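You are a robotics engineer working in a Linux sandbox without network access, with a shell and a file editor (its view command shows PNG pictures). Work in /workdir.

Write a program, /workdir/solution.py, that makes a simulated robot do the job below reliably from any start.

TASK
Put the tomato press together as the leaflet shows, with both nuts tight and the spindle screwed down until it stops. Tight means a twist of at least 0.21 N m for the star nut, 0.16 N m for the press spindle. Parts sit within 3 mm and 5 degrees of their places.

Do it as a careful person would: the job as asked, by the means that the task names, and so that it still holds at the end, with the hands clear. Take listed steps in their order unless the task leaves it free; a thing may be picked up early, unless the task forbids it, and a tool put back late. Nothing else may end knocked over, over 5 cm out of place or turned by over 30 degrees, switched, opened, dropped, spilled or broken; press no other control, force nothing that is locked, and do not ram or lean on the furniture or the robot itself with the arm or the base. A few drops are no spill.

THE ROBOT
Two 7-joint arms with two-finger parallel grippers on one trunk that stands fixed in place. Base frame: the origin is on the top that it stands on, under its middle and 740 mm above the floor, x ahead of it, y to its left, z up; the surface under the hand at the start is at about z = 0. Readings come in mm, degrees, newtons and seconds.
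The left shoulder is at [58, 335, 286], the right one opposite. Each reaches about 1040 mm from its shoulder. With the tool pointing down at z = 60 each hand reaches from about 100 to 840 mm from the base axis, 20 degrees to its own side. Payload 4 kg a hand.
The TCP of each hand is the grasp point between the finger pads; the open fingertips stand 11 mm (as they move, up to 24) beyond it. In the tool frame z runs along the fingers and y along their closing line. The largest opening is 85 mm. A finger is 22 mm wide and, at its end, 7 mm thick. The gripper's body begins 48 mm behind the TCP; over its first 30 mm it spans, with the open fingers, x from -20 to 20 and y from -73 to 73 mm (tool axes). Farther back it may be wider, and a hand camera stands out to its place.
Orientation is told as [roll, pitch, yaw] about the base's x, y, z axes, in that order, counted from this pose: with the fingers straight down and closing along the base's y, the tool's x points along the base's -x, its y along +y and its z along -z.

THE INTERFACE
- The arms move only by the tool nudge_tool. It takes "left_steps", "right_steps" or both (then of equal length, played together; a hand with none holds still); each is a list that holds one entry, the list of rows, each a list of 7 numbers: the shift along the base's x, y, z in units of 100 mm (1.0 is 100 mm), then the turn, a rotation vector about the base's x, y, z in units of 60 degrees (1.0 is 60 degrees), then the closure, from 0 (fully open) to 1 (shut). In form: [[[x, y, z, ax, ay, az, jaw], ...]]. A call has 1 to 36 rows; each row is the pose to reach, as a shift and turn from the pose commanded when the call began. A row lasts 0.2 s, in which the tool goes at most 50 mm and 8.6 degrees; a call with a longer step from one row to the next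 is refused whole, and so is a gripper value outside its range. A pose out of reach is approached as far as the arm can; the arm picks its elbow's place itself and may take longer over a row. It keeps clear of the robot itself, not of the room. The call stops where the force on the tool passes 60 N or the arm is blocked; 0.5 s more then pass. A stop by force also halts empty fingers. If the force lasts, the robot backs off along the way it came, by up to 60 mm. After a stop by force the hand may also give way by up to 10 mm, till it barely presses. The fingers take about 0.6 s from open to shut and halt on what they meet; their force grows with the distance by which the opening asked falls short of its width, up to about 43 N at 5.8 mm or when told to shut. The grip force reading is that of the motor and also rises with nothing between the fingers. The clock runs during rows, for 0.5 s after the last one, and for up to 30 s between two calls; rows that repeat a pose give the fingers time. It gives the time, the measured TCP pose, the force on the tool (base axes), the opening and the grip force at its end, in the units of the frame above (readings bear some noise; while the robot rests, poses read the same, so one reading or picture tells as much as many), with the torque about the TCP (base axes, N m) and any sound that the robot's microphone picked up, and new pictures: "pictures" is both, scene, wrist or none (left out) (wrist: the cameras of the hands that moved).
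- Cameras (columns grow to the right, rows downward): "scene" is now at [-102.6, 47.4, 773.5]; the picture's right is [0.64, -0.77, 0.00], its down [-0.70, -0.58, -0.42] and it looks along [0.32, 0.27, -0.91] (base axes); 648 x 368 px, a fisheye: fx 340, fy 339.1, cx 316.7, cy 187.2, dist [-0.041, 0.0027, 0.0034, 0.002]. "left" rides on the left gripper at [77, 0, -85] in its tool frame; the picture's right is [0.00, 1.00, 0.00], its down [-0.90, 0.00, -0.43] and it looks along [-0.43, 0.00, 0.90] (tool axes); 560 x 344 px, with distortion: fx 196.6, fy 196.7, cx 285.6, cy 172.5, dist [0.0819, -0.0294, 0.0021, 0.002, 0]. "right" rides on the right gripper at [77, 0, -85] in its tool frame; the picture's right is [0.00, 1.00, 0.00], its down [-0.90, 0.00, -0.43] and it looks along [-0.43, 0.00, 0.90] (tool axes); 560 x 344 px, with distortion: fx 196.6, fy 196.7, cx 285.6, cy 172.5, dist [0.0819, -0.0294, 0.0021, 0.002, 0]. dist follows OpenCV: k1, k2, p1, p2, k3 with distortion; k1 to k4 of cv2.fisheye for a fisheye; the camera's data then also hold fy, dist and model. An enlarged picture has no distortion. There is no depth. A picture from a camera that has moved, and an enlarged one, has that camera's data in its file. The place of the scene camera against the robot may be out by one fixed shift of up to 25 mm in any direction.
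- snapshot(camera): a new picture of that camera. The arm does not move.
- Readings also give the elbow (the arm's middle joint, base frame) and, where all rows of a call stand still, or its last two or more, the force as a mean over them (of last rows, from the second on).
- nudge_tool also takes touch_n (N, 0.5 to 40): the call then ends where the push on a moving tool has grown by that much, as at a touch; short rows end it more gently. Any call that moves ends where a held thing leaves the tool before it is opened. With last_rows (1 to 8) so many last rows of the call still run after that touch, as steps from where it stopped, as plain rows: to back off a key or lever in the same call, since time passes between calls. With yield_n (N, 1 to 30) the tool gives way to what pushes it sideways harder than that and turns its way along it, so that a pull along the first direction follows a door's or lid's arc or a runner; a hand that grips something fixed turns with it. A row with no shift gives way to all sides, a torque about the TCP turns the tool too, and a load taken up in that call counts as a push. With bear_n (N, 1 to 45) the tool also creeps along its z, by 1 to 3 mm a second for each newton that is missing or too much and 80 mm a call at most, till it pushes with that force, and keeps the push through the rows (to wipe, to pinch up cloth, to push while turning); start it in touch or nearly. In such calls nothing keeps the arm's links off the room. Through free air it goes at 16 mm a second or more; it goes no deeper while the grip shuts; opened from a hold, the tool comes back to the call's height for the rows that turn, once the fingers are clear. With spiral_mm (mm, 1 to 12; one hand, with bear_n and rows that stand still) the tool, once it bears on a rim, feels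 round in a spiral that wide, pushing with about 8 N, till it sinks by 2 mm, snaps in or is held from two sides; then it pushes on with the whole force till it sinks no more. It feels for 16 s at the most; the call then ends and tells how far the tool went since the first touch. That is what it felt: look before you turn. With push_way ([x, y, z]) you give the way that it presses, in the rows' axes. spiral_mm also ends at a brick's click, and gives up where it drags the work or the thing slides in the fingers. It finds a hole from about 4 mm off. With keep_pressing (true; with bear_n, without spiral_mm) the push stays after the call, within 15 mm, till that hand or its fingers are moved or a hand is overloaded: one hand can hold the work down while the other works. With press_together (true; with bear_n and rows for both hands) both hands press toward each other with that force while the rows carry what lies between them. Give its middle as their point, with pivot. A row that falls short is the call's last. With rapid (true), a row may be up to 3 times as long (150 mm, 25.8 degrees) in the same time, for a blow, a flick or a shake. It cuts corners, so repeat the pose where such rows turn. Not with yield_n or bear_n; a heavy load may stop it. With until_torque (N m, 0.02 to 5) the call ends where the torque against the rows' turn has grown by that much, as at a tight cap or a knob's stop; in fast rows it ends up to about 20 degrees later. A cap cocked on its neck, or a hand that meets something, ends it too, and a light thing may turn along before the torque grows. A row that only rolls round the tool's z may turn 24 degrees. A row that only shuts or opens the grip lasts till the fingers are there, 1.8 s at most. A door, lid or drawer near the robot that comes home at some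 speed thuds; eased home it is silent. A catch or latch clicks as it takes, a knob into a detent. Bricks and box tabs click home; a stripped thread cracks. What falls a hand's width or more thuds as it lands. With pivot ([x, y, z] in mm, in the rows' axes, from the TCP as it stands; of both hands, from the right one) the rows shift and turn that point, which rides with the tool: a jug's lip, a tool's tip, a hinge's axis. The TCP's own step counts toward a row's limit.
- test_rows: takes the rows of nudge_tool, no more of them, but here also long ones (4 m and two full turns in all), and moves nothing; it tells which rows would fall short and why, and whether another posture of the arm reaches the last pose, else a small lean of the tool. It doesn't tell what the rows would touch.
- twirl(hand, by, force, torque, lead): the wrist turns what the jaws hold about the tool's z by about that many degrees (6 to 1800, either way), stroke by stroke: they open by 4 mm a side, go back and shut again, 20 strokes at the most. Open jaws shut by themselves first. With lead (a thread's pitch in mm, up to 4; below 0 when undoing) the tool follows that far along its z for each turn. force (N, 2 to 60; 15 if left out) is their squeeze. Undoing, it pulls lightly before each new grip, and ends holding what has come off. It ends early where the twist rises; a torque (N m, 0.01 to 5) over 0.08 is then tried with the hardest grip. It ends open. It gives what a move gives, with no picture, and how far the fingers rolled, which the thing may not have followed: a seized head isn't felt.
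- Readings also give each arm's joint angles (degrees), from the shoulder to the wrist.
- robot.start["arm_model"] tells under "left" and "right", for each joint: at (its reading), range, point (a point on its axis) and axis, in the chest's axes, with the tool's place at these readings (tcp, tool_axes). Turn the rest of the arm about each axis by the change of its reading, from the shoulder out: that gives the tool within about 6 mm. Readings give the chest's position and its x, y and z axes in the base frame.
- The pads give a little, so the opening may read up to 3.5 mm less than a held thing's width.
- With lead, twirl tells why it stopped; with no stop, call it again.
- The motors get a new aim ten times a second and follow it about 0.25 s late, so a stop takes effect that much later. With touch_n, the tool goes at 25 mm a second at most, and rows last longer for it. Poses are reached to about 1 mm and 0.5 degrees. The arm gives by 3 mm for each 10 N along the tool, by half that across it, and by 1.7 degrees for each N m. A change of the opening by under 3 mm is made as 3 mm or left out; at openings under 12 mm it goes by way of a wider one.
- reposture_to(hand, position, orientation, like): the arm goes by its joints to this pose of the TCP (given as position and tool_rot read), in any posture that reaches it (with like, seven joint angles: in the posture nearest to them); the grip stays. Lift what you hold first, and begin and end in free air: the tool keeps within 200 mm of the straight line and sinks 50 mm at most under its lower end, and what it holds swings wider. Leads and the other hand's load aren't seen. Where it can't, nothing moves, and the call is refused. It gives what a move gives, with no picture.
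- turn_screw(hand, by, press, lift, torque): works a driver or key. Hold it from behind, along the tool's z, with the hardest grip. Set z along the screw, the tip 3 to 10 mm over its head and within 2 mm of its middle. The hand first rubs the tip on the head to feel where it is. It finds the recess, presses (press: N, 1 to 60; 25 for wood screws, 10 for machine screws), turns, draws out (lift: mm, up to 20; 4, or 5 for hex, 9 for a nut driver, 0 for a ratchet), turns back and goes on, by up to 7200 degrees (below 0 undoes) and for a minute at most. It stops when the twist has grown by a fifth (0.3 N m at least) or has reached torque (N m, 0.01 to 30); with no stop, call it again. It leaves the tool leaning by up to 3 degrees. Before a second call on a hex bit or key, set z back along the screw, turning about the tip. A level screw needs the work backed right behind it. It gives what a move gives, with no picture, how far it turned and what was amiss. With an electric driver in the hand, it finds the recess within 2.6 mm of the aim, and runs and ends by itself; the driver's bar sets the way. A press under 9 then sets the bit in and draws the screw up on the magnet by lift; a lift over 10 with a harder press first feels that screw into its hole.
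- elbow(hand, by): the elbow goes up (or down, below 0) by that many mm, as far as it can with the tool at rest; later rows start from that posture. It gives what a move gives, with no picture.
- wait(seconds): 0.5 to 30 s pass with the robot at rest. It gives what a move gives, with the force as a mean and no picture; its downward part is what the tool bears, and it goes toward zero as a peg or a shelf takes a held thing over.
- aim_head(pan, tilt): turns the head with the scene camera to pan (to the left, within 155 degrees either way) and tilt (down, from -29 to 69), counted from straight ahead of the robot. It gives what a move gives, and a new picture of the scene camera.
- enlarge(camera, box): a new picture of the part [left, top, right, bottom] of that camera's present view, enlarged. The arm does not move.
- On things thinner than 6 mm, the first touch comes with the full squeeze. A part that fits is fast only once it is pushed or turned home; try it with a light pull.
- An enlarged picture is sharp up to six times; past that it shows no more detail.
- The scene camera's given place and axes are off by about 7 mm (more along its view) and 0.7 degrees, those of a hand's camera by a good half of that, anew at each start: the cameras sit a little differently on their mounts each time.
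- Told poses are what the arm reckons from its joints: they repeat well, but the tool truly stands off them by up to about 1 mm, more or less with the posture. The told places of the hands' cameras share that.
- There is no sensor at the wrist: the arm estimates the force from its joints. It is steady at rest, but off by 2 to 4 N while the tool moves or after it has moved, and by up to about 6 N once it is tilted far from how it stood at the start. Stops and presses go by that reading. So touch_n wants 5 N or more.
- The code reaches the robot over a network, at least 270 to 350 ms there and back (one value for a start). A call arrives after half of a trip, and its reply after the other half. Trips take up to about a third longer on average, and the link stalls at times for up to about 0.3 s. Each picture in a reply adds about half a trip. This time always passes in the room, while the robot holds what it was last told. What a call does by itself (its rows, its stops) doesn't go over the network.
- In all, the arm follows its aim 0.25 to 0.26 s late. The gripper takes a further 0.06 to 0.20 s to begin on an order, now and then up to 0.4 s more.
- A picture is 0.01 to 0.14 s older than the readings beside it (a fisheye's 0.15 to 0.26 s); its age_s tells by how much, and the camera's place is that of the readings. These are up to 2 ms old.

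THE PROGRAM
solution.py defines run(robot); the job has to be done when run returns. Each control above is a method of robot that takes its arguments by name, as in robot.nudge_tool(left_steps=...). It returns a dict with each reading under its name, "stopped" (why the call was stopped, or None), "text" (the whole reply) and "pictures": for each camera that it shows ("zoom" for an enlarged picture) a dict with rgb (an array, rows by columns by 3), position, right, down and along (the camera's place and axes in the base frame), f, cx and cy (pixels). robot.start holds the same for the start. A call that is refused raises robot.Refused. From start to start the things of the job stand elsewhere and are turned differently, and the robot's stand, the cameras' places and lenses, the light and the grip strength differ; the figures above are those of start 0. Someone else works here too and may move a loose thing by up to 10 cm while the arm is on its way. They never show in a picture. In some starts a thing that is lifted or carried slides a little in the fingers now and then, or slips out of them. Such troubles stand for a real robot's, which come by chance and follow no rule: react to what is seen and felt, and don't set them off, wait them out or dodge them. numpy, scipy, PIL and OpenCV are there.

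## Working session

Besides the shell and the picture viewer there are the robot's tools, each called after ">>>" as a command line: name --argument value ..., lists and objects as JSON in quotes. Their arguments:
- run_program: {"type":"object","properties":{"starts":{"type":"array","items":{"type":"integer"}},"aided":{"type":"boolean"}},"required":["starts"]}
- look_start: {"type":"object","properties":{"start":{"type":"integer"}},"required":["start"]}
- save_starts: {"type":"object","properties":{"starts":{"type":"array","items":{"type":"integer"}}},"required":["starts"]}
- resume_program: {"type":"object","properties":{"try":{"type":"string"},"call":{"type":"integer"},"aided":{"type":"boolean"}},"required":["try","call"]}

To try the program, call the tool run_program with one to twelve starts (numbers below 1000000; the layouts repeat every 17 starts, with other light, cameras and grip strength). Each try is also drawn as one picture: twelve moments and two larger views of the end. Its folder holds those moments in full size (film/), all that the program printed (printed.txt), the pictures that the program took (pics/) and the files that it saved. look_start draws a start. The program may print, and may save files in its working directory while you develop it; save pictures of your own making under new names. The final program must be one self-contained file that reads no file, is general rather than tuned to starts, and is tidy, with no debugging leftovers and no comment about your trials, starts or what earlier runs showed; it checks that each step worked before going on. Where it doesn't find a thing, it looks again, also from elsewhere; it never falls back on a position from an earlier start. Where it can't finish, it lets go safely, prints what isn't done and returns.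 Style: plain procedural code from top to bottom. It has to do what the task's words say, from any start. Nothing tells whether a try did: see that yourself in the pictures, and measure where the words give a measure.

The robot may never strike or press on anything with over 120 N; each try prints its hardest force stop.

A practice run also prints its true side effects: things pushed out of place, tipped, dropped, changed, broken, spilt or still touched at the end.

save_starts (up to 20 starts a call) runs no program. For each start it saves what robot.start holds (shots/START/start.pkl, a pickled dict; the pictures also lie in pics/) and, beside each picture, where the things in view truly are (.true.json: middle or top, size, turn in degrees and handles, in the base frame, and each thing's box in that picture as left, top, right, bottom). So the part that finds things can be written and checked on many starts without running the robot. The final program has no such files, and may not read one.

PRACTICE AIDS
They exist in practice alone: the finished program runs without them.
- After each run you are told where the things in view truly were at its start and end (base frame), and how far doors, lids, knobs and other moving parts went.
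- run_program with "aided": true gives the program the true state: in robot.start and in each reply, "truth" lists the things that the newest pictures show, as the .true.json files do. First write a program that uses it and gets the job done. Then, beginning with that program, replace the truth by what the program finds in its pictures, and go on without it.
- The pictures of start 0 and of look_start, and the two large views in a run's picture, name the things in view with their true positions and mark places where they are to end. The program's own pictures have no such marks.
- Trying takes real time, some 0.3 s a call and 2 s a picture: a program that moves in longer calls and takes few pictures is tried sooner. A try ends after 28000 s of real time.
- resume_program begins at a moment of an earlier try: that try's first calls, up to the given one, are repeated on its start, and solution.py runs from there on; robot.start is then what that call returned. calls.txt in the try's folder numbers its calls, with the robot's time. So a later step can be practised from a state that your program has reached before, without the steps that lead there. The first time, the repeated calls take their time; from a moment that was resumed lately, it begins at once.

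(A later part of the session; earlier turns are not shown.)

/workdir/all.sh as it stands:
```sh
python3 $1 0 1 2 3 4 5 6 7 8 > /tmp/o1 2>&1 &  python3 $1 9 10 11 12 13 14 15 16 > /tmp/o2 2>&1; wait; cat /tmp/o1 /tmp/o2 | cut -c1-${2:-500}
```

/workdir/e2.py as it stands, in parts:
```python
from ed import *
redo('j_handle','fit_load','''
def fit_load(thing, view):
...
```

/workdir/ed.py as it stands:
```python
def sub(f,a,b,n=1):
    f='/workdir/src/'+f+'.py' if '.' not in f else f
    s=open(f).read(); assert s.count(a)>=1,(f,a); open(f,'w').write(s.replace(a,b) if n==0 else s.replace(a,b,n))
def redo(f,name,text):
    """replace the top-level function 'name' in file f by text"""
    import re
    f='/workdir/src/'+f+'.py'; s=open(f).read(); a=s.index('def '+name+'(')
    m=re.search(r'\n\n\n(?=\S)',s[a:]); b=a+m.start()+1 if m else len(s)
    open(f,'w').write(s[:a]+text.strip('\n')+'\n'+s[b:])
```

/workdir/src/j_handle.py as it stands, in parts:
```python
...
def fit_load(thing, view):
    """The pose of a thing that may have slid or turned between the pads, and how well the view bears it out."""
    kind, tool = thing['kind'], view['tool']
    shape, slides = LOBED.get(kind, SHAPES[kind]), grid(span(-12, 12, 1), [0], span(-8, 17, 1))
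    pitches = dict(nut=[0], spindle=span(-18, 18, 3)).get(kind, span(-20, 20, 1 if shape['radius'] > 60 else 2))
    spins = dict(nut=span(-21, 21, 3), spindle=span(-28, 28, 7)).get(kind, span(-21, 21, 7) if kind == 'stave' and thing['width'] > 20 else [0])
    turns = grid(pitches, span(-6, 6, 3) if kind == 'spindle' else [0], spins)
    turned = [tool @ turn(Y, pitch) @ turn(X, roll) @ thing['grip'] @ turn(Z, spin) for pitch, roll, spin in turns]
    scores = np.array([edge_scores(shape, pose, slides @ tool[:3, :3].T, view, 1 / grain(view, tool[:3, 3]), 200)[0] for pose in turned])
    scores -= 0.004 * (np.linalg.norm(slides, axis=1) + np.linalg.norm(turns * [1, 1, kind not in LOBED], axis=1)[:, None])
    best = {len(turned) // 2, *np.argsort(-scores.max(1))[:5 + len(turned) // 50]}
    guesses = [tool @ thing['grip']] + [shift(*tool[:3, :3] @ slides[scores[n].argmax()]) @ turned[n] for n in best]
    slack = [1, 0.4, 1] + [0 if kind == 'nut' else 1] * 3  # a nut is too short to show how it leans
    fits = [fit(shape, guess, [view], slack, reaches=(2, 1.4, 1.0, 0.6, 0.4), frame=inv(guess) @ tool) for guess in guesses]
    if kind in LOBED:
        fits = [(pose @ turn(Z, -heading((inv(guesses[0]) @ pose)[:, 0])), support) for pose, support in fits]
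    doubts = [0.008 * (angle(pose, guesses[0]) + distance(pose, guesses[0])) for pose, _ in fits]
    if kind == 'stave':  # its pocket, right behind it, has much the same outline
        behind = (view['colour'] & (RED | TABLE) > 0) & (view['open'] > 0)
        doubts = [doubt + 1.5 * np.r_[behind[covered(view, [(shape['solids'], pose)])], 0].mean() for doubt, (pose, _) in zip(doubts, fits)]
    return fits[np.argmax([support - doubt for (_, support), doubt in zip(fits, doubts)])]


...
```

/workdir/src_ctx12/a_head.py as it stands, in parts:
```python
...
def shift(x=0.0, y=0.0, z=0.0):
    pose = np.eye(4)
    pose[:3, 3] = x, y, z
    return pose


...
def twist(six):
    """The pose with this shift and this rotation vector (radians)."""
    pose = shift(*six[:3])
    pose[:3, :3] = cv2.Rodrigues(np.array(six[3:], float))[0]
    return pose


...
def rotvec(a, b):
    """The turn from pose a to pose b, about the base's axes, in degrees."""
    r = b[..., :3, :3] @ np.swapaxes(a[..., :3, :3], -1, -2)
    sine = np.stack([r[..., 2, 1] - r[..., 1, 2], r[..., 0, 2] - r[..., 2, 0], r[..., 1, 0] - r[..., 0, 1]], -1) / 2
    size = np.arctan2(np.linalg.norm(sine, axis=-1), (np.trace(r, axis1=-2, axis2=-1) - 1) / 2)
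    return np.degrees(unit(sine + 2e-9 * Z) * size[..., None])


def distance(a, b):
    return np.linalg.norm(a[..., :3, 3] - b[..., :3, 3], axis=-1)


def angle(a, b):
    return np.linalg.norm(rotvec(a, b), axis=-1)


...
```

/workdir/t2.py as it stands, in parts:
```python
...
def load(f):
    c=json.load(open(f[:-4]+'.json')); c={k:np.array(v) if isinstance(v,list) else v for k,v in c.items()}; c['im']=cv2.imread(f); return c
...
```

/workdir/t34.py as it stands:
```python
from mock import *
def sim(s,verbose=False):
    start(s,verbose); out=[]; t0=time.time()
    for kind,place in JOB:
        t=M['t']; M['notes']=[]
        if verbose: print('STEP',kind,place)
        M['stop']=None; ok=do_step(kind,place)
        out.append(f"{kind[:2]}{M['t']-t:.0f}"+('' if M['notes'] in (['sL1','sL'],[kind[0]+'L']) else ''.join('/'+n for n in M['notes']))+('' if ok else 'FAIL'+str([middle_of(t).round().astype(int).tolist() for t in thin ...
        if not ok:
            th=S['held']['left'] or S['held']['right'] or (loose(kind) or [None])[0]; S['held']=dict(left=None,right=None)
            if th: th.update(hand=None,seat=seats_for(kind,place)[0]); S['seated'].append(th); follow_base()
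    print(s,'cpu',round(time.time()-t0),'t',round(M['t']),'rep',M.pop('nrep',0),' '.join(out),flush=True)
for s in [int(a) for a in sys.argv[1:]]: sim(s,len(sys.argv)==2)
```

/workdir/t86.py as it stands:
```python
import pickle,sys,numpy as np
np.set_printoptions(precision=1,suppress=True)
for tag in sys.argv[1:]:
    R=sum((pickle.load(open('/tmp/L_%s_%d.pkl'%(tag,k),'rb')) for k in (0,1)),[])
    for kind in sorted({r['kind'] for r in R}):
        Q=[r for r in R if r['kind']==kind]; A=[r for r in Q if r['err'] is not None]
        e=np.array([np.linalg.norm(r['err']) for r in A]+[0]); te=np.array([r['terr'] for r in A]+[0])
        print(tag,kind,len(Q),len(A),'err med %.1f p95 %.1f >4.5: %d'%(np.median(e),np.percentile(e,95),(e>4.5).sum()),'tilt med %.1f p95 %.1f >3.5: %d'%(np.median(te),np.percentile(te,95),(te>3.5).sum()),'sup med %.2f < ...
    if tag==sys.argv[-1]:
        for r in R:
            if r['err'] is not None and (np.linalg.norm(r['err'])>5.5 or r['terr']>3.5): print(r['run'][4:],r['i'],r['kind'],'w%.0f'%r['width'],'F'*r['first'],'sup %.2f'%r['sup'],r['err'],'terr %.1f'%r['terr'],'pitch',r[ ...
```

```bash
cd /workdir && cat src/a_head.py && sed -n 1,84p src/c_see.py
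```

```text
"""Put the tomato press together: plate, thrust block, ten staves, hoop, yoke, two nuts, spindle.

Lengths are in mm and angles in degrees. A pose is a 4x4 matrix in the robot's base frame.
"""
import functools

import cv2
import numpy as np
from scipy.spatial.transform import Rotation

cv2.setNumThreads(1)

S = {}  # everything that the program knows; filled in by run()

X, Y, Z = np.eye(3)
DOWN = np.diag([-1.0, 1.0, -1.0, 1.0])  # the tool with its fingers straight down


# ---------------------------------------------------------------- poses

def shift(x=0.0, y=0.0, z=0.0):
    pose = np.eye(4)
    pose[:3, 3] = x, y, z
    return pose


def turn(axis, degrees):
    return twist(np.r_[0, 0, 0, np.asarray(axis, float) * np.radians(degrees)])


def twist(six):
    """The pose with this shift and this rotation vector (radians)."""
    pose = shift(*six[:3])
    pose[:3, :3] = cv2.Rodrigues(np.array(six[3:], float))[0]
    return pose


def inv(pose):
    return np.linalg.inv(pose)


def apply(pose, points):
    """Points carried by one pose, or by each of a stack of poses."""
    return points @ np.swapaxes(pose[..., :3, :3], -1, -2) + pose[..., None, :3, 3]


def unit(v):
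    return v / np.maximum(np.linalg.norm(v, axis=-1, keepdims=True), 1e-9)


def rotvec(a, b):
    """The turn from pose a to pose b, about the base's axes, in degrees."""
    r = b[..., :3, :3] @ np.swapaxes(a[..., :3, :3], -1, -2)
    sine = np.stack([r[..., 2, 1] - r[..., 1, 2], r[..., 0, 2] - r[..., 2, 0], r[..., 1, 0] - r[..., 0, 1]], -1) / 2
    size = np.arctan2(np.linalg.norm(sine, axis=-1), (np.trace(r, axis1=-2, axis2=-1) - 1) / 2)
    return np.degrees(unit(sine + 2e-9 * Z) * size[..., None])


def distance(a, b):
    return np.linalg.norm(a[..., :3, 3] - b[..., :3, 3], axis=-1)


def angle(a, b):
    return np.linalg.norm(rotvec(a, b), axis=-1)


def lean(pose):
    """How far the pose's z axis is from plumb, up or down."""
    return np.degrees(np.arccos(np.minimum(np.abs(pose[..., 2, 2]), 1)))


def tilt_of(pose):
    """How far the pose's z axis is from straight up."""
    return np.degrees(np.arccos(np.clip(pose[..., 2, 2], -1, 1)))


def heading(v):
    return np.degrees(np.arctan2(v[..., 1], v[..., 0]))


def wrap(degrees):
    return (degrees + 180) % 360 - 180


def grid(*axes):
    return np.stack(np.meshgrid(*axes, indexing='ij'), -1).reshape(-1, len(axes)).astype(float)


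def span(low, high, step):
    return np.linspace(low, high, int(np.ceil((high - low) / step)) + 1)


def ring(radius, z=0.0, corners=32, phase=0.0):
    a = np.radians(phase + np.arange(corners) * 360 / corners)
    return np.c_[radius * np.cos(a), radius * np.sin(a), np.full(corners, float(z))]


# ---------------------------------------------------------------- pictures

def project(view, points):
    """Pixels and depths of points."""
    local = (points - view['eye']) @ view['axes']
    depth = np.maximum(local[..., 2], 1.0)
    return local[..., :2] * (view['f'] / depth)[..., None] + view['centre'], depth


def lookup(image, pixels):
    """The image's values at these pixels; zero outside of it."""
    flat = pixels.reshape(-1, 2).astype(np.float32)
    padded = np.zeros((len(flat) // 4096 + 1, 4096, 2), np.float32)
    padded.reshape(-1, 2)[:len(flat)] = flat
    values = cv2.remap(image, padded if len(flat) >= 4096 else padded[:, :len(flat) + 1], None, cv2.INTER_LINEAR)
    return values.reshape((-1,) + image.shape[2:])[:len(flat)].reshape(pixels.shape[:-1] + image.shape[2:])


def in_sight(view, points):
    """Which points lie within the picture and clear of the hand."""
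    return lookup(view['open'], project(view, points)[0]) > 0


def tones(rgb):
    """Brightness, redness and yellowness, as logarithms, so that exposure and colour cast only shift them."""
    r, g, b = np.moveaxis(np.log(rgb.astype(np.float32) + 8), 2, 0)
    return np.dstack([(r + g + b) / 3, r - g, g - b])


def ground(view, pixels, z=0.0):
    """Where the rays through these pixels come down to the height z."""
    rays = np.c_[(pixels - view['centre']) / view['f'], np.ones(len(pixels))] @ view['axes'].T
    return view['eye'] + rays * np.minimum((view['eye'][2] - z) / np.maximum(-rays[:, 2:], 1e-3), 3000)


def covered(view, blocks, grow=0):
    """The pixels that these blocks, each a list of solids with a pose, cover."""
    mask = np.zeros(view['tone'].shape[:2], np.uint8)
    for solids, pose in blocks:
        for solid in solids:
            corners = apply(pose, np.vstack([solid['low'], solid['high']]))
            depth = (corners - view['eye']) @ view['axes'][:, 2] - 8
            if depth.max() < 0:
                continue
            a, b = (v.ravel() for v in np.meshgrid(np.flatnonzero(depth >= 0), np.flatnonzero(depth < 0)))
            cuts = corners[a] + (depth[a] / (depth[a] - depth[b]))[:, None] * (corners[b] - corners[a])
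            pixels = project(view, np.vstack([corners[depth >= 0], cuts]))[0]
            frame = oblong(-1, mask.shape[1], -1, mask.shape[0], 0)[:, :2].astype(np.float32)
            area, outline = cv2.intersectConvexConvex(cv2.convexHull(pixels.astype(np.float32)), frame)
            if area > 0:
                cv2.fillConvexPoly(mask, cv2.convexHull(np.round(outline * 4).astype(np.int32)), 1, shift=2)
    return cv2.dilate(mask, np.ones((2 * grow + 1,) * 2, np.uint8)) > 0


def grain(view, point):
    """The size of a pixel at this point."""
    return float(project(view, point)[1]) / view['f']


def faces_shown(shape, pose, view):
    """For each edge sample of a shape, whether the first and the second face at it are turned to the camera."""
    rays = apply(inv(pose), view['eye'][None])[0] - shape['points']
    return [(rays * shape[k]).sum(1) > 0 for k in ('first', 'second')]


def shown_edges(shape, pose, view, others=(), samples=700):
    """The edge samples of a shape that face this view and that neither it nor the others hide."""
    first, second = faces_shown(shape, pose, view)
    points = apply(pose, shape['points'])
    index = np.flatnonzero(np.where(shape['outline_only'], first != second, first | second))
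    index = index[np.linspace(0, len(index) - 1, min(samples, len(index))).astype(int)]
    for solids, place in [(shape['solids'], pose)] * (len(shape['solids']) > 1) + list(others):
        index = index[~hidden(solids, place, view['eye'], points[index])]
    return index


def find_edges(view, points, along, reach):
    """For edge samples: the pixel, its normal, how far off along it the picture has an edge, how clear that is, and the depth."""
    pixels, depth = project(view, points)
    tangent = unit(project(view, points + along)[0] - pixels)
    normal = tangent[:, ::-1] * [1, -1]
    size = int(np.clip(np.ceil(reach * view['f'] / np.median(depth)), 2, 30))
    offsets = np.arange(-size - 2, size + 3)
```

```bash
cd /workdir && cat src/f_move.py
```

```text
# ---------------------------------------------------------------- room to move

def bounds(thing):
    """The corners of the box round a thing, and the inverse of its pose."""
    if thing.get('bounds', [None])[0] is not thing['pose']:
        corners = apply(thing['pose'], SHAPES[thing['kind']]['corners']).astype(np.float32)
        thing['bounds'] = thing['pose'], corners.min(0), corners.max(0), inv(thing['pose']).astype(np.float32)
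    return thing['bounds'][1:]


def room_at(points, skip=(), most=20):
    """How far points are from the nearest thing on the table, up to the most."""
    flat = np.ascontiguousarray(points.reshape(-1, 3).T, np.float32)
    room = np.full(flat.shape[1], most, np.float32)
    low, high = flat.min(1) - most, flat.max(1) + most
    for thing in S['things']:
        first, last, back = bounds(thing)
        if (first > high).any() or (last < low).any() or thing.get('hand') or any(thing is other for other in skip):
            continue
        near = np.flatnonzero(((flat > first[:, None] - most) & (flat < last[:, None] + most)).all(0))
        local = back[:3, :3] @ flat[:, near] + back[:3, 3:]
        for solid in SHAPES[thing['kind']]['solids'] if len(near) else []:
            close = np.flatnonzero(((local > solid['box'][0] - most) & (local < solid['box'][1] + most)).all(0))
            apart = (solid['planes'][:, :3] @ local[:, close] - solid['planes'][:, 3:]).max(0)
            room[near[close]] = np.minimum(room[near[close]], apart)
    return room.reshape(points.shape[:-1])


def clutter_room(points):
    """How far points are from the low things of no known kind."""
    cells = (points[..., 1::-1] - CELLS[0, :2]) / 5
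    return np.maximum(lookup(S['clutter'], cells), points[..., 2] - 25)


def from_rod(points, a, b):
    """How far points are from the straight line between a and b."""
    along = (((points - a) * (b - a)).sum(-1) / np.square(b - a).sum(-1)).clip(0, 1)
    return np.linalg.norm(points - a - along[..., None] * (b - a), axis=-1)


def note_rest(hand):
    """Note where an arm's links are while it waits."""
    tool, places, _ = forward(hand, joints(hand)[None])
    S['rods'][hand] = [(places[0, 1], places[0, 3], 55), (places[0, 3], places[0, 5], 55), (places[0, 5], tool[0, :3, 3], 90)]


def room_from_robot(points, hand):
    """How far points are from the other arm, where it last came to rest."""
    rods = S['rods'][OTHER_HAND[hand]]
    flat = np.ascontiguousarray(points.reshape(-1, 3).T)
    low, high = flat.min(1) - 130, flat.max(1) + 130
    return np.min([np.full(points.shape[:-1], 99.0)]
                  + [from_rod(points, a, b) - radius for a, b, radius in rods
                     if (np.maximum(a, b) > low).all() and (np.minimum(a, b) < high).all()], 0)


def hand_room(hand, poses, opening, skip=()):
    """The least room around the hand at each of these poses."""
    points, needs = hand_points(int(round(opening)))
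    points = apply(poses, points)
    room = np.minimum(room_at(points, skip, 23), clutter_room(points))
    room = np.minimum(room, room_from_robot(points[:, ::3], hand).min(1)[:, None]) - needs
    return np.minimum(room.min(1), np.where(needs > 0, points[..., 2] + 2, 99).min(1))


@functools.cache
def thing_points(kind):
    return skin(SHAPES[kind]['solids'], 9)


def load_room(hand, thing, poses, skip=()):
    """The least room around a carried thing at each of these poses of it."""
    points = apply(poses, thing_points(thing['kind']))
    return np.minimum(room_at(points, [thing, *skip]), room_from_robot(points, hand)).min(1)


def arm_room(hand, places):
    """The least room around the arm's links, for a stack of joint places."""
    parts = span(0, 1, 0.125)[:, None]
    links = [places[:, None, a] + parts * (places[:, None, b] - places[:, None, a]) for a, b in ((1, 3), (3, 5), (5, 6))]
    points = np.concatenate(links, 1)
    own = [thing for thing in S['things'] if thing.get('arm') == hand]
    room = np.minimum(np.minimum(room_at(points, own, 80), points[..., 2]), room_from_robot(points, hand))
    column = from_rod(links[2], np.r_[arm_foot(hand), 0], np.r_[arm_foot(hand), 300]) - 47
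    return np.minimum(room.min(1), column.min(1)) - 50


# ---------------------------------------------------------------- travel

SAFE_HEIGHT = 128.0  # above all that may stand loose on the table
SAG = 36.0  # how much lower than thought a load may hang while it isn't known how it sits in the hand


def to_polar(hand, poses):
    """Bearing and distance from the arm's foot, height, the fingers' lean (two parts) and the roll about them."""
    out = poses[..., :2, 3] - arm_foot(hand)
    bearing = heading(out)
    local = Rotation.from_rotvec(-bearing[..., None] * Z, degrees=True).as_matrix() @ poses[..., :3, :3]
    swing = unit(np.cross(-Z, local[..., 2])) * np.degrees(np.arccos(-local[..., 2, 2:].clip(-1, 1)))
    upright = Rotation.from_rotvec(-swing, degrees=True).as_matrix() @ local
    return np.stack([bearing, np.linalg.norm(out, axis=-1), poses[..., 2, 3], swing[..., 0], swing[..., 1],
                     heading(upright[..., 0])], -1)


def from_polar(hand, polar):
    """The poses for a stack of such figures; at no roll the camera is on the outer side."""
    polar = np.array(polar, float)
    turns = [polar[:, :1] * Z, polar[:, 3:6] * [1, 1, 0], (polar[:, 5:] + 180) * Z]
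    bearing, swing, roll = (Rotation.from_rotvec(t, degrees=True).as_matrix() for t in turns)
    poses = np.tile(np.eye(4), (len(polar), 1, 1))
    poses[:, :3, :3] = bearing @ swing @ roll @ DOWN[:3, :3]
    poses[:, :3, 3] = np.r_[arm_foot(hand), 0] + bearing[:, :, 0] * polar[:, 1:2] + polar[:, 2:3] * Z
    return poses


def postures(hand, poses):
    """Elbow-up joint angles for these poses, and what each costs; a pose out of reach costs 999."""
    polar = to_polar(hand, poses)
    q = np.tile([0.0, 30, 0, 90, 0, 60, 0], (len(poses), 1))
    q[:, 0], q[:, 6] = -SIDE[hand] * polar[:, 0], -SIDE[hand] * polar[:, 5].clip(-150, 150)
    q, miss, places = solve(hand, poses, q, 14)
    limits = np.array(S['arm'][hand]['range'], float)
    limits[5, 0] = 0
    spare = np.minimum(q - limits[:, 0], limits[:, 1] - q)
    room = arm_room(hand, places)
    cost = np.maximum(0, 1 - spare / [20, 20, 100, 30, 60, 20, 25]).sum(1) + np.maximum(0, 1 - room / 25)
    return q, np.where((miss < 0.5) & (spare > [4, 4, 4, 2.2, 4, 4, 4]).all(1) & (room > 4), cost, 999)


def links_are_clear(hand, places):
    """Whether the arm's links have room all through these postures; they need less if they start with little."""
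    room = arm_room(hand, places)
    return room.min() > min(room[0] - 8, 0)


def follows(hand, poses, q):
    """The joint angles after these poses if the arm can follow them from q, else None."""
    q, trail = q[None], [forward(hand, q[None])[1][0]]
    for pose in poses:
        q, miss, places = solve(hand, pose, q, 4)
        if miss[0] > 1.5:
            return None
        trail.append(places[0])
    return q[0] if links_are_clear(hand, np.array(trail)) else None


def way_room(hand, poses):
    """The least room around the hand and its load at each pose."""
    room = np.minimum(hand_room(hand, poses, max(gap(hand), 85 * (1 - S['jaw'][hand]))), poses[:, 2, 3] - 20)
    thing = S['held'][hand]
    if thing:
        carried = shift(0, 0, -thing['sag']) @ poses @ thing['grip']
        room = np.min([room, load_room(hand, thing, carried), apply(carried, SHAPES[thing['kind']]['corners'])[..., 2].min(1)], 0)
    return room


def is_clear(hand, poses, growth=0.25):
    """Whether the hand has room on this way; it needs less near the ends if it is tight there."""
    room = way_room(hand, poses)
    needs = [min(room[end], 6) - 2 + growth * (distance(poses, poses[end]) + angle(poses, poses[end])) for end in (0, -1)]
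    return (room >= np.minimum(np.minimum(*needs), 16)).all()


def lowest(hand, tool):
    """The height of the lowest point of the hand and its load."""
    low, thing = apply(tool, hand_points(int(round(gap(hand))))[0])[:, 2].min(), S['held'][hand]
    return min(low, apply(tool @ thing['grip'], SHAPES[thing['kind']]['corners'])[:, 2].min() - thing['sag']) if thing else low


def eased(fine):
    """Rows along these closely spaced poses that start and end gently."""
    length = np.r_[0, np.cumsum(np.maximum(distance(fine[:-1], fine[1:]) / 43, angle(fine[:-1], fine[1:]) / 7.2))]
    steps = np.r_[0.4, np.ones(max(0, int(np.ceil(length[-1] - 1.25)))), 0.6, 0.25]
    index = np.interp(np.cumsum(steps) / steps.sum() * length[-1], length, np.arange(len(fine)))
    return list(fine[np.round(index).astype(int)]) if length[-1] > 0.005 else []


def polar_way(hand, first, last):
    """Rows round the arm's foot, from one set of polar figures to another."""
    return eased(from_polar(hand, first + span(0, 1, 0.002)[:, None] * (last - first)))


def way_up(hand, pose, q, height):
    """The end of a straight way up from this pose, with nothing lower than the height, and the joint angles there; or None."""
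    rise = height - lowest(hand, pose)
    if rise <= 0:
        return pose, q
    outward, back = unit(pose[:3, 3] * [1, 1, 0] - np.r_[arm_foot(hand), 0]), -pose[:3, 2] * [1, 1, 0]
    across = np.cross(Z, outward)
    for aside in (0 * X, back, -0.5 * outward, 0.5 * outward, 0.6 * across, -0.6 * across, 2 * back, -1.2 * outward, 1.2 * outward):
        top = shift(*rise * (Z + aside)) @ pose
        poses = np.array([pose] + line(pose, top, 20))
        angles = follows(hand, poses, q)
        if angles is not None and is_clear(hand, poses, 0):
            return top, angles
    return None


def way_by_rows(hand, start, goal, q, like, heights):
    """The shortest clear way round the arm's foot, at one of the heights, that ends near a posture; or None."""
    first, last = to_polar(hand, start), to_polar(hand, goal)
    last[5] += 360 * np.round((first[5] - SIDE[hand] * (like[6] - q[6]) - last[5]) / 360)
    for height in heights:
        stops = [first] + [np.r_[end[:2], height, end[3:]] for end in (first, last) if height] + [last]
        poses = [pose for a, b in zip(stops[:-1], stops[1:]) for pose in polar_way(hand, a, b)]
        if is_clear(hand, np.array([start] + poses + [goal])):
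            angles = follows(hand, poses, q)
            if angles is not None and np.abs(angles - like)[[1, 3, 5]].max() < 8 and np.abs(angles - like).max() < 40:
                return poses
    return None


def way_by_joints(hand, start, goal):
    """Postures that lead from one to another, if need be by way of a raised or a folded arm; or None."""
    stops = [[None] + [np.r_[-SIDE[hand] * to_polar(hand, forward(hand, q[None])[0][0])[0], middle, q[6]]
                       for middle in ([-2, 0, 84, 0, 88], [-24, 0, 112, 0, 92])] for q in (start, goal)]
    ways = [[q for q in (start, first, last, goal) if q is not None] for first in stops[0] for last in stops[1]]
    for way in sorted(ways, key=lambda way: np.abs(np.diff(way, axis=0)).max(1).sum()):
        legs = list(zip(way[:-1], way[1:]))
        tools, places, _ = forward(hand, np.vstack([np.linspace(a, b, 2 + int(np.abs(b - a).max() / 3)) for a, b in legs]))
        if is_clear(hand, tools) and links_are_clear(hand, places):
            return [q for a, b in legs for q in np.linspace(a, b, 2 + int(np.abs(b - a)[:6].max() / 60))[1:]]
    return None


def reposture(hand, q):
    """Move the arm by its joints. Returns whether it got there."""
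    pose = forward(hand, q[None])[0][0]
    orientation = Rotation.from_matrix(pose[:3, :3] @ DOWN[:3, :3]).as_euler('xyz', degrees=True)
    return not command('reposture_to', hand=hand, position=pose[:3, 3].tolist(), orientation=orientation.tolist(), like=q.tolist())


def straight(a, b):
    return eased(np.array([a] + line(a, b, 1, 0.2)))


def travel(hand, goal, like=None):
    """Take the hand to the goal through free air, to end near a posture. Returns whether it got there."""
    if arm_room(hand, forward(hand, joints(hand)[None])[1])[0] < 0:
        command('elbow', hand=hand, by=60)
        log('  elbow', joints(hand), arm_room(hand, forward(hand, joints(hand)[None])[1]), S['read']['text'][:150])  #dev
    start = tool_pose(hand)
    like = postures(hand, goal[None])[0][0] if like is None else like
    poses = way_by_rows(hand, start, goal, joints(hand), like, [None])
    if poses is None:
        up, down = way_up(hand, start, joints(hand), SAFE_HEIGHT), way_up(hand, goal, like, SAFE_HEIGHT)
        if not up:
            draw_back(hand)
        if not up or not down:
            log('  no way', 'up' if not up else 'down', to_polar(hand, start), to_polar(hand, goal))  #dev
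            return False
        top = max(up[0][2, 3], down[0][2, 3])
        across = way_by_rows(hand, up[0], down[0], up[1], down[1], [None, top] + [z for z in (200, 270, 350, 430) if z > top + 20])
        if across is None:
            stops = way_by_joints(hand, up[1], down[1])
            log('  by joints', stops and len(stops), joints(hand).round(), like.round())  #dev
            if not stops or play(hand, straight(start, up[0])) or not all(reposture(hand, q) for q in stops):
                return False
            poses = straight(tool_pose(hand), goal)
        else:
            poses = straight(start, up[0]) + across + straight(down[0], goal)
    return not play(hand, poses) and distance(tool_pose(hand), goal) < 6


def go_over(hand, tool, height, back=0.0):
    """Travel to above this pose of the tool, drawn back along the fingers, with nothing lower than the height."""
    near = tool @ shift(0, 0, -back)
    q = follows(hand, line(tool, near), postures(hand, tool[None])[0][0])
    top = q is not None and way_up(hand, near, q, height)
    return bool(top) and travel(hand, *top)
```

```bash
cd /workdir && cat > /tmp/e.py <<'EOF'
from ed import *
sub('j_handle',"""    return fits[np.argmax([support - doubt for (_, support), doubt in zip(fits, doubts)])]
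""","""    poses, merits = np.array([pose for pose, _ in fits]), np.array([support for _, support in fits]) - doubts
    best, support = fits[merits.argmax()]
    # the view hardly tells a small turn from a slide toward the camera, so like fits of like merit are averaged
    weights = np.exp(merits / 0.1) * (angle(best, poses) < 3) * (distance(best, poses) < 5)
    mean = twist(np.average(np.c_[poses[:, :3, 3], np.radians(rotvec(best, poses))], 0, weights))
    return mean @ shift(*-best[:3, 3]) @ best, support
""")
EOF
PYTHONPATH=/workdir python3 /tmp/e.py; head -20 dev.py; time (python3 t85.py 0 avg & python3 t85.py 1 avg; wait); python3 t86.py new avg | head -40
cat > tt.py <<'EOF'
import pickle,numpy as np,sys
np.set_printoptions(precision=1,suppress=True,linewidth=200)
for tag in sys.argv[1:]:
    R=sum((pickle.load(open('/tmp/L_%s_%d.pkl'%(tag,k),'rb')) for k in (0,1)),[])
    Q=[r for r in R if r['kind']=='stave' and r['width']>20 and not r['first'] and abs(r['pose'][2,2])>.95]
    p=np.abs([r['pitch'][1] for r in Q]); print(tag,len(Q),np.histogram(p,[0,.5,1,1.5,2,2.5,3,5,99])[0])
    print([ (round(r['pitch'][1],1),round(r['terr'],1)) for r in Q if r['terr'] is not None and (r['terr']>1.0 or abs(r['pitch'][1])>1)])
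EOF
python3 tt.py new avg | sed 's/np.float64//g'
```

```text
import json,pickle,glob,sys,time,os
for _f in sorted(glob.glob('/workdir/'+os.environ.get('SRC','src')+'/[a-y]_*.py')): exec(compile(open(_f).read(),_f,'exec'))
job_survey=survey
np.set_printoptions(precision=2,suppress=True,linewidth=170)
MOUNT=np.eye(4); MOUNT[:3,:3]=np.array([[0,1,0],[-.9028,0,-.43],[-.43,0,.9028]]).T; MOUNT[:3,3]=77,0,-85
def rawview(p,rgb,fix=np.eye(4),opening=85.2):
    cam=np.eye(4); cam[:3,:3]=np.array([p['right'],p['down'],p['along']]).T; cam[:3,3]=p['position']
    c=cam@fix
    v=dict(told=cam,eye=c[:3,3],axes=c[:3,:3],f=p['f'],centre=np.array([p['cx'],p['cy']])-.5,tone=tones(rgb),rgb=rgb)
    v['open']=np.pad(np.ones((340,556),np.uint8),2)
    if opening is not None: v['open']&=~covered(v,[(hand_solids(opening)[:7],c@inv(MOUNT))],3)
    return v
def loadview(f,fix=np.eye(4),opening=85.2):
    return rawview(json.load(open(f[:-4]+'.json')),cv2.imread(f)[...,::-1].copy(),fix,opening)
def setfix(v,fix):
    c=v['told']@fix; v['eye']=c[:3,3]; v['axes']=c[:3,:3]
def overlay(v,items,sc=2,others=(),gamma=1):
    im=cv2.resize((255*(v['rgb'][...,::-1]/255.)**gamma).astype('u1'),None,fx=sc,fy=sc,interpolation=cv2.INTER_CUBIC)
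    for n,(sh,pose) in enumerate(items):
        i=shown_edges(sh,pose,v,others); i=i[in_sight(v,apply(pose,sh['points'][i]))] if len(i) else i; px=project(v,apply(pose,sh['points'][i]))[0]
new block 86 74 err med 0.8 p95 1.9 >4.5: 0 tilt med 0.5 p95 178.9 >3.5: 10 sup med 0.97 <.5: 0 cpu 0.15
new hoop 73 50 err med 1.1 p95 1.7 >4.5: 0 tilt med 0.4 p95 1.1 >3.5: 0 sup med 0.97 <.5: 2 cpu 0.27
new nut 157 59 err med 1.1 p95 1.9 >4.5: 1 tilt med 0.2 p95 0.9 >3.5: 2 sup med 0.95 <.5: 0 cpu 0.16
new plate 45 33 err med 1.6 p95 2.0 >4.5: 0 tilt med 0.6 p95 1.7 >3.5: 0 sup med 0.71 <.5: 0 cpu 0.17
new spindle 112 0 err med 0.0 p95 0.0 >4.5: 0 tilt med 0.0 p95 0.0 >3.5: 0 sup med 0.93 <.5: 0 cpu 2.59
new stave 617 321 err med 0.9 p95 1.8 >4.5: 0 tilt med 0.3 p95 0.9 >3.5: 0 sup med 0.96 <.5: 0 cpu 0.34
new yoke 72 53 err med 2.3 p95 17.6 >4.5: 23 tilt med 0.8 p95 13.0 >3.5: 17 sup med 0.84 <.5: 18 cpu 0.26
avg block 120 74 err med 0.8 p95 1.8 >4.5: 0 tilt med 0.4 p95 178.8 >3.5: 10 sup med 0.96 <.5: 0 cpu 0.16
avg hoop 109 50 err med 1.1 p95 1.6 >4.5: 0 tilt med 0.4 p95 1.2 >3.5: 0 sup med 0.97 <.5: 2 cpu 0.28
avg nut 217 59 err med 1.0 p95 1.7 >4.5: 0 tilt med 0.2 p95 0.9 >3.5: 2 sup med 0.94 <.5: 0 cpu 0.16
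avg plate 78 33 err med 1.3 p95 1.9 >4.5: 0 tilt med 0.5 p95 1.2 >3.5: 0 sup med 0.71 <.5: 3 cpu 0.18
avg spindle 158 0 err med 0.0 p95 0.0 >4.5: 0 tilt med 0.0 p95 0.0 >3.5: 0 sup med 0.93 <.5: 0 cpu 2.56
avg stave 1160 321 err med 0.9 p95 1.7 >4.5: 0 tilt med 0.4 p95 0.8 >3.5: 0 sup med 0.96 <.5: 0 cpu 0.36
avg yoke 104 53 err med 1.9 p95 17.6 >4.5: 23 tilt med 0.7 p95 13.0 >3.5: 17 sup med 0.86 <.5: 18 cpu 0.26
start108 424 nut w28 F sup 0.58 [-0.6 -0.7  1.1] terr 3.8 pitch [0. 0. 0.] move [-1.8 -0.1  2.2]
start108 426 nut w28  sup 0.73 [0.2 0.5 3.9] terr 3.9 pitch [0. 0. 0.] move [-2.6 -0.2  4.5]
start110 198 yoke w68 F sup 0.25 [11.7 -8.7  0.7] terr 2.1 pitch [0. 0. 0.] move [0. 0. 0.]
start110 200 yoke w68  sup 0.30 [11.3 -9.   0.5] terr 1.2 pitch [0. 0. 0.] move [0. 0. 0.]
start110 205 yoke w68 F sup 0.57 [-0.5  3.1 14.6] terr 3.7 pitch [-0.  -3.8  0.8] move [1.6 0.3 3.3]
start110 207 yoke w68  sup 0.65 [ 0.3  3.8 13.5] terr 5.2 pitch [ 0.2 -3.   1.6] move [2.6 0.6 3.1]
start112 175 yoke w67 F sup 0.42 [-2.9 -1.  11.7] terr 2.0 pitch [-0.5 -4.9  0.6] move [5.7 0.3 0.8]
start112 177 yoke w67  sup 0.59 [-3.  -0.3  8. ] terr 5.5 pitch [-0.6 -2.6  1.7] move [ 8.7  0.9 -1.2]
start114 135 yoke w18 F sup 0.60 [ -0.   -0.6 -16.6] terr 0.5 pitch [ 0.2 -0.8 -0.2] move [-1.4 -0.5 -0.6]
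start114 137 yoke w18  sup 0.57 [-0.1  0.7 -7.7] terr 0.3 pitch [ 0.3  0.3 -0.9] move [-0.3 -1.4 -1.8]
start114 150 yoke w68 F sup 0.20 [-15.6   0.7  -7.8] terr 18.7 pitch [0. 0. 0.] move [0. 0. 0.]
start114 152 yoke w68  sup 0.27 [-14.7  -0.1 -10.6] terr 21.6 pitch [0. 0. 0.] move [0. 0. 0.]
start101 143 yoke w67 F sup 0.38 [-1.1 -5.5 15.5] terr 10.0 pitch [0. 0. 0.] move [0. 0. 0.]
start101 145 yoke w67  sup 0.30 [-1.  -6.2 15.7] terr 9.9 pitch [0. 0. 0.] move [0. 0. 0.]
start101 149 yoke w67 F sup 0.50 [-1.1  3.6 17.3] terr 3.1 pitch [ 0.5 -5.1 -0.9] move [ 2.5 -0.4  5. ]
start101 151 yoke w67  sup 0.57 [-1.5  5.4 15.2] terr 6.1 pitch [ 0.3 -4.4 -1.6] move [ 3.7 -0.7  4.3]
start103 63 block w40 F sup 0.93 [ 0.9  0.5 -1. ] terr 177.1 pitch [ 0.4  2.9 -0.1] move [-0.7 -0.2  1.7]
start103 65 block w40  sup 0.98 [ 1.6  0.2 -0.7] terr 177.6 pitch [ 0.5  2.8 -0.2] move [-0.6 -0.2  1.6]
start103 68 block w40 F sup 0.64 [ 0.8  0.4 -1.4] terr 179.1 pitch [ 0.2  0.7 -0.1] move [ 1.4 -0.1 -1.9]
start103 70 block w40  sup 0.66 [ 0.1  0.7 -1.6] terr 178.3 pitch [ 0.2  0.6 -0.1] move [ 1.4 -0.1 -2. ]
start103 72 block w40  sup 0.67 [ 0.2  0.8 -1.3] terr 179.2 pitch [ 0.2  1.1 -0. ] move [ 1.4 -0.1 -2.1]
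start103 74 block w40  sup 0.68 [-0.   0.7 -1.1] terr 179.1 pitch [0.2 1.7 0. ] move [ 1.4 -0.1 -2.3]
start103 76 block w40  sup 0.68 [ 0.7  0.5 -1.5] terr 179.4 pitch [0.2 1.9 0.1] move [ 1.4 -0.  -2.4]
start103 78 block w40  sup 0.66 [-0.   0.  -2.1] terr 178.7 pitch [0.2 2.1 0.1] move [ 1.4 -0.  -2.6]
start103 80 block w40  sup 0.69 [ 1.1  0.4 -1.6] terr 178.1 pitch [0.1 3.  0.2] move [ 1.2 -0.  -2.6]
start103 82 block w40  sup 0.65 [ 1.3  0.7 -0.9] terr 177.3 pitch [0.  3.8 0.3] move [ 1.1 -0.  -2.4]
new 130 [94 11  4 10  5  5  0  1]
[((-1.7), (0.1)), ((2.5), (0.2)), ((1.9), (0.8)), ((-1.4), (1.8)), ((1.5), (0.7)), ((-1.8), (1.7)), ((-1.2), (1.6)), ((1.6), (0.9)), ((-1.7), (1.7)), ((-1.3), (0.7)), ((1.8), (0.5)), ((2.6), (0.1))]
avg 242 [168  47  12   6   3   3   3   0]
[((-1.9), (0.2)), ((2.0), (0.4)), ((2.7), (0.1)), ((-0.6), (1.1)), ((-1.0), (1.2)), ((1.2), (0.4)), ((-1.3), (1.2)), ((-0.9), (1.2)), ((1.9), (0.5)), ((-0.6), (1.1)), ((2.6), (0.1))]
real	8m24.577s
user	16m1.325s
sys	0m0.805s
```

```bash
cd /workdir; (sh all.sh t34.py 330 > /tmp/mock.txt 2>&1 &) ; cat st.sh f.sh; sh st.sh 024_start122 stave 4 | cut -c1-170 | head -90
```

```text
# st.sh RUN_start kind n : log of that step (short)
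awk -v k="$2" -v n="$3" '$2=="STEP"{on=($3==k && $4==n)} on' runs/$1/log.txt | grep -v "cand\|by joints\|  feel\|lifted\|  gap\|   fit\|  load\|  base\|task \|pic \|twirl" | sed 's/  */ /g; s/TRUE-est/T/; s/STOPPED nudge_tool/STOP/; s/; the commanded.*//' | cut -c1-${4:-110}
# f.sh RUN_start from to [width] [grep -v pattern]
awk -v a=$2 -v b=$3 '$1>=a && $1<=b' runs/$1/log.txt | grep -v "cand\|by joints\|  feel\|lifted\|  gap\|SOUND\|pic .* search\|   fit\|  load\|  base\|task " | grep -v "${5:-zzzz}" | sed 's/  */ /g; s/TRUE-est/T/' | cut -c1-${4:-110}
506 STEP stave 4 cpu 81
516 pick stave left [566.5 609.8 5. ] aim 2 lean 0.0 open 43 
538 fallen stave [434.3 562.4 5. ] 90.0 0.85 0.45 
570 fallen stave [433.7 562.3 5. ] 90.0 0.78 0.43 
570 pick stave left [433.7 562.3 5. ] aim 1 lean 33.0 open 43 
600 gone stave [470.5 563.6 50. ] shown 1.00 own 0.11 bare 0.78
600 new stave score 0.47
608 pick stave left [434.8 607.1 5. ] aim 1 lean 33.0 open 43 
624 STOPPED reposture_to stopped (left hand): the held thing left the tool
624 SOUND 0.0003, -0.0001], [-0.0003, 1.0, -0.0004], [0.0001, 0.0004, 1.0]] | head pan, tilt: [1.2, 54.2] | he
624 lost stave 0.0
626 fallen stave [500. 468.1 25.7] 62.7 0.69 0.30 
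643 fallen stave [499.4 467.9 31.7] 88.8 1.00 0.59 
661 pick stave left [499.2 468.7 30. ] aim 1 lean 32.5 open 43 
676 pick stave left [498.7 470.2 31. ] aim 1 lean 33.7 open 43 
689 pick stave left [499.1 469.1 30.4] aim 1 lean 32.5 open 43 
704 pick stave left [498.8 470.2 31.5] aim 1 lean 33.4 open 43 
733 pick stave left [498.9 470.2 31.2] aim 1 lean 33.5 open 43 
768 pick stave left [449.7 532.1 50. ] aim None lean 0.0 open 21 
791 seat height [0.7 0.6]
794 sits [-0.1 -1.2 2.4] 1.1 support 0.86 
```

```bash
cd /workdir && awk '$1>=640 && $1<=745' runs/024_start122/log.txt | grep -v "cand\|SOUND" | sed 's/  */ /g' | cut -c1-150; ls runs/024_start122 | head; ls runs/024_start122/pics | wc -l; cat t30.py
```

```text
640 pic 95 borne_out_again
640 fit stave [491.1 471.5 5. ] tilt 90.0 blur 1.09 support 0.83 shown 0.50 own 1.00 bare 0.00
640 task left 0.5
643 pic 96 examine
643 fit stave [489.6 471.1 5. ] tilt 90.0 blur 4.03 support 0.76 shown 0.50 own 1.00 bare 0.00
643 fit stave [499.4 467.9 31.7] tilt 88.8 blur 0.88 support 1.00 shown 1.00 own 1.00 bare 0.00
643 fit stave [499.4 467.9 31.7] tilt 88.8 blur 0.88 support 1.00 shown 1.00 own 1.00 bare 0.00
643 fit stave [499.4 467.9 31.7] tilt 91.2 blur 0.88 support 1.00 shown 1.00 own 1.00 bare 0.00
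643 fit stave [499.4 467.9 31.7] tilt 91.2 blur 0.88 support 1.00 shown 1.00 own 1.00 bare 0.00
643 fit stave [517.3 458.1 127.4] tilt 3.0 blur 0.76 support 0.72 shown 1.00 own 1.00 bare 0.00
643 fit stave [519.7 456.4 128. ] tilt 3.3 blur 0.71 support 0.72 shown 1.00 own 1.00 bare 0.00
643 fit stave [499.5 468.2 33.1] tilt 91.8 blur 0.81 support 0.98 shown 1.00 own 1.00 bare 0.00
643 fit stave [499.4 468. 31.8] tilt 91.3 blur 0.88 support 1.00 shown 1.00 own 1.00 bare 0.00
643 fit stave [520.5 453.1 128.3] tilt 5.3 blur 0.73 support 0.69 shown 1.00 own 1.00 bare 0.00
643 fit stave [520.2 453.5 128. ] tilt 4.7 blur 0.68 support 0.67 shown 1.00 own 1.00 bare 0.00
643 fit stave [499.1 468.1 39.9] tilt 80.3 blur 0.78 support 0.91 shown 1.00 own 1.00 bare 0.00
643 fit stave [499.3 467.8 33.1] tilt 87.3 blur 0.85 support 1.00 shown 1.00 own 1.00 bare 0.00
643 fit stave [499.4 467.8 33.6] tilt 88.7 blur 0.80 support 0.81 shown 1.00 own 1.00 bare 0.00
643 fit stave [499.5 468.2 32.8] tilt 88.2 blur 0.83 support 0.99 shown 1.00 own 1.00 bare 0.00
643 fit stave [511.9 463.4 57.6] tilt 68.9 blur 0.72 support 0.38 shown 1.00 own 0.78 bare 0.06
643 fit stave [531.3 447.7 122.7] tilt 31.9 blur 0.62 support 0.58 shown 0.89 own 0.62 bare 0.00
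643 fit stave [512.2 459.4 62.7] tilt 69.0 blur 0.70 support 0.56 shown 1.00 own 0.89 bare 0.00
643 fit stave [512.2 459.4 62.7] tilt 69.0 blur 0.70 support 0.57 shown 1.00 own 0.89 bare 0.00
643 fit stave [510.2 460.5 57.1] tilt 71.1 blur 0.72 support 0.46 shown 1.00 own 0.78 bare 0.06
643 fit stave [509.9 460.7 56.1] tilt 72.0 blur 0.72 support 0.44 shown 1.00 own 0.78 bare 0.06
643 fit stave [508. 461.6 55.5] tilt 53.3 blur 0.72 support 0.57 shown 1.00 own 0.80 bare 0.00
643 fit stave [507.7 462.1 52.7] tilt 54.7 blur 0.75 support 0.52 shown 1.00 own 0.87 bare 0.00
643 fit stave [499.4 468.1 35.6] tilt 87.6 blur 0.80 support 0.72 shown 1.00 own 1.00 bare 0.00
643 fit stave [499.5 468.1 34.9] tilt 88.2 blur 0.82 support 0.76 shown 1.00 own 1.00 bare 0.00
643 fit stave [505.7 463.2 130.4] tilt 19.3 blur 0.78 support 0.62 shown 1.00 own 1.00 bare 0.00
643 fit stave [506. 464.2 130.7] tilt 19.7 blur 0.72 support 0.63 shown 1.00 own 1.00 bare 0.00
643 fit stave [515.9 426.5 69.1] tilt 41.1 blur 0.66 support 0.52 shown 1.00 own 0.40 bare 0.00
643 fit stave [514.9 375. 50. ] tilt 0.0 blur 1.07 support 0.34 shown 0.89 own 0.50 bare 0.12
643 fit stave [515.2 462.7 73.9] tilt 88.2 blur 0.68 support 0.63 shown 1.00 own 0.83 bare 0.00
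643 fit stave [515.1 462.7 73.9] tilt 87.8 blur 0.69 support 0.63 shown 1.00 own 0.83 bare 0.00
643 fit stave [524.6 460. 85.9] tilt 89.8 blur 0.72 support 0.53 shown 1.00 own 0.67 bare 0.00
643 fit stave [524.6 459.9 86.1] tilt 89.5 blur 0.72 support 0.53 shown 1.00 own 0.67 bare 0.00
643 fit stave [542.7 447.3 79.8] tilt 5.0 blur 0.92 support 0.51 shown 1.00 own 0.00 bare 0.00
643 fit stave [512.7 462.4 60.6] tilt 69.8 blur 0.70 support 0.48 shown 1.00 own 0.89 bare 0.00
643 fit stave [512.7 462.5 60.5] tilt 70.3 blur 0.70 support 0.49 shown 1.00 own 0.89 bare 0.00
643 fit stave [499.4 468.1 35.6] tilt 92.4 blur 0.80 support 0.72 shown 1.00 own 1.00 bare 0.00
643 fit stave [499.5 468.1 35. ] tilt 91.8 blur 0.82 support 0.76 shown 1.00 own 1.00 bare 0.00
643 fit stave [512.2 457.1 74.3] tilt 93.0 blur 0.68 support 0.60 shown 1.00 own 0.83 bare 0.00
643 fit stave [512. 457.2 74.4] tilt 93.5 blur 0.68 support 0.61 shown 1.00 own 0.83 bare 0.00
643 fit stave [526.9 461.8 50. ] tilt 0.0 blur 1.15 support 0.43 shown 1.00 own 1.00 bare 0.00
643 fit stave [527.9 461.3 50. ] tilt 0.0 blur 1.15 support 0.50 shown 1.00 own 1.00 bare 0.00
643 fit stave [492.9 458.6 31.5] tilt 67.7 blur 0.93 support 0.44 shown 1.00 own 1.00 bare 0.00
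643 fit stave [493. 458.4 29.8] tilt 69.4 blur 0.94 support 0.48 shown 1.00 own 1.00 bare 0.00
643 fit stave [493.4 477.4 50. ] tilt 0.0 blur 1.26 support 0.55 shown 1.00 own 1.00 bare 0.00
643 fit stave [493.5 477.5 50. ] tilt 0.0 blur 1.26 support 0.54 shown 1.00 own 1.00 bare 0.00
643 fit stave [533.2 405.4 50. ] tilt 0.0 blur 1.06 support 0.37 shown 1.00 own 0.00 bare 0.33
643 fit stave [534.9 429.2 102.4] tilt 67.5 blur 1.33 support 0.72 shown 0.67 own 0.50 bare 0.00
643 fit stave [513. 370.9 50. ] tilt 0.0 blur 1.06 support 0.31 shown 0.89 own 0.62 bare 0.12
643 fit stave [522.5 449. 93.3] tilt 78.7 blur 0.96 support 0.72 shown 0.83 own 0.80 bare 0.00
643 fit stave [522.1 449.1 92. ] tilt 80.1 blur 0.98 support 0.75 shown 0.83 own 0.80 bare 0.00
643 fit stave [508.2 476.5 16. ] tilt 90.0 blur 0.95 support 0.47 shown 1.00 own 1.00 bare 0.00
643 fit stave [507.1 477.1 16. ] tilt 90.0 blur 1.09 support 0.53 shown 1.00 own 1.00 bare 0.00
643 fallen stave [499.4 467.9 31.7] 88.8 1.00 0.59 
661 pic 97 examine
661 fit stave [499.2 468.7 30. ] tilt 89.5 blur 0.39 support 0.99 shown 1.00 own 1.00 bare 0.00
661 pick stave left [499.2 468.7 30. ] aim 1 lean 32.5 open 43 
664 feel stopped in row 9 [ 2.9 -1.2 7.6] [0.7 0.4 3. ]
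666 task left 0.5
673 pic 98 examine
673 fit stave [498.9 470.6 32. ] tilt 90.8 blur 1.50 support 0.97 shown 1.00 own 1.00 bare 0.00
673 fit nut [190.5 261.2 11. ] tilt 0.0 blur 1.71 support 0.98 shown 1.00 own 0.31 bare 0.00
673 fit stave [709.3 642.3 5. ] tilt 90.0 blur 1.48 support 0.89 shown 1.00 own 1.00 bare 0.00
676 pic 99 examine
676 fit stave [498.7 470.2 31. ] tilt 90.7 blur 0.63 support 1.00 shown 1.00 own 1.00 bare 0.00
676 pick stave left [498.7 470.2 31. ] aim 1 lean 33.7 open 43 
679 feel stopped in row 9 [ 3.5 -1.5 7.7] [ 1.1 -0.7 3.3]
680 task left 0.5
687 pic 100 examine
687 fit stave [500. 467.6 30.9] tilt 89.4 blur 1.18 support 0.90 shown 1.00 own 1.00 bare 0.00
687 fit stave [493.3 356.4 5. ] tilt 90.0 blur 7.05 support 0.49 shown 0.38 own 0.38 bare 0.25
689 pic 101 examine
689 fit stave [499.1 469.1 30.4] tilt 89.5 blur 0.38 support 1.00 shown 1.00 own 1.00 bare 0.00
689 pick stave left [499.1 469.1 30.4] aim 1 lean 32.5 open 43 
692 feel stopped in row 9 [ 3.7 -1.3 7.1] [0.5 0. 0.8]
694 task left 0.5
701 pic 102 examine
701 fit stave [498.7 470.5 30.8] tilt 90.7 blur 1.49 support 0.91 shown 1.00 own 1.00 bare 0.00
701 fit nut [190.2 261.2 11. ] tilt 0.0 blur 1.70 support 0.98 shown 1.00 own 0.31 bare 0.00
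701 fit nut [475.3 108.7 11. ] tilt 0.0 blur 1.47 support 0.92 shown 1.00 own 1.00 bare 0.00
704 pic 103 examine
704 fit stave [498.8 470.2 31.5] tilt 90.4 blur 0.63 support 0.94 shown 1.00 own 1.00 bare 0.00
704 pick stave left [498.8 470.2 31.5] aim 1 lean 33.4 open 43 
707 feel stopped in row 9 [ 4.2 -1.9 7.1] [-1.9 -0.9 0.5]
709 task left 0.5
716 pic 104 examine
716 fit stave [500.2 467.7 31.4] tilt 89.6 blur 1.30 support 0.88 shown 1.00 own 1.00 bare 0.00
716 fit stave [494.5 358.1 5. ] tilt 90.0 blur 7.74 support 0.31 shown 0.38 own 0.62 bare 0.25
723 pic 105 examine
723 fit stave [498.9 470.2 31.2] tilt 90.5 blur 0.60 support 0.96 shown 1.00 own 1.00 bare 0.00
733 pick stave left [498.9 470.2 31.2] aim 1 lean 33.5 open 43 
735 feel [-0.6 0.8 -0.4] [ 1.8 -0.6 0.7]
738 gap 31.9 [0.8 0.5 0.1] [-0.1 0.3 0.4]
739 lifted 31.9 [ 0.4 -0.1 -0.4] [-0.01, -0.15, -0.11]
739 by joints 2 [-15. 59. -21. 64. 30. 93. 16.] [-81. 42. -27. 101. -39. 67. 132.]
calls.txt
film
film.png
log.txt
pics
printed.txt
solution.py
views00.pkl
views01.pkl
views02.pkl
514
from dev import *
# show pictures of a run: t30.py run i j k ...
R=records(sys.argv[1]); ims=[]
for i in sys.argv[2:]:
    p=R[int(i)]; v=view_of(p)
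    im=overlay(v,[(SHAPES[t['kind']],t['pose']) for t in p['things'] if t['kind'] in COUNTS],1.4)
    cv2.putText(im,i+' '+p['tag'],(5,15),0,.5,(255,255,255)); ims.append(im)
sheet(ims,2)
```

```bash
cd /workdir && python3 t30.py runs/024_start122 97 99 101 105 2>&1 | tail -2
```

```text
      ~^^^^^^^^
IndexError: list index out of range
```

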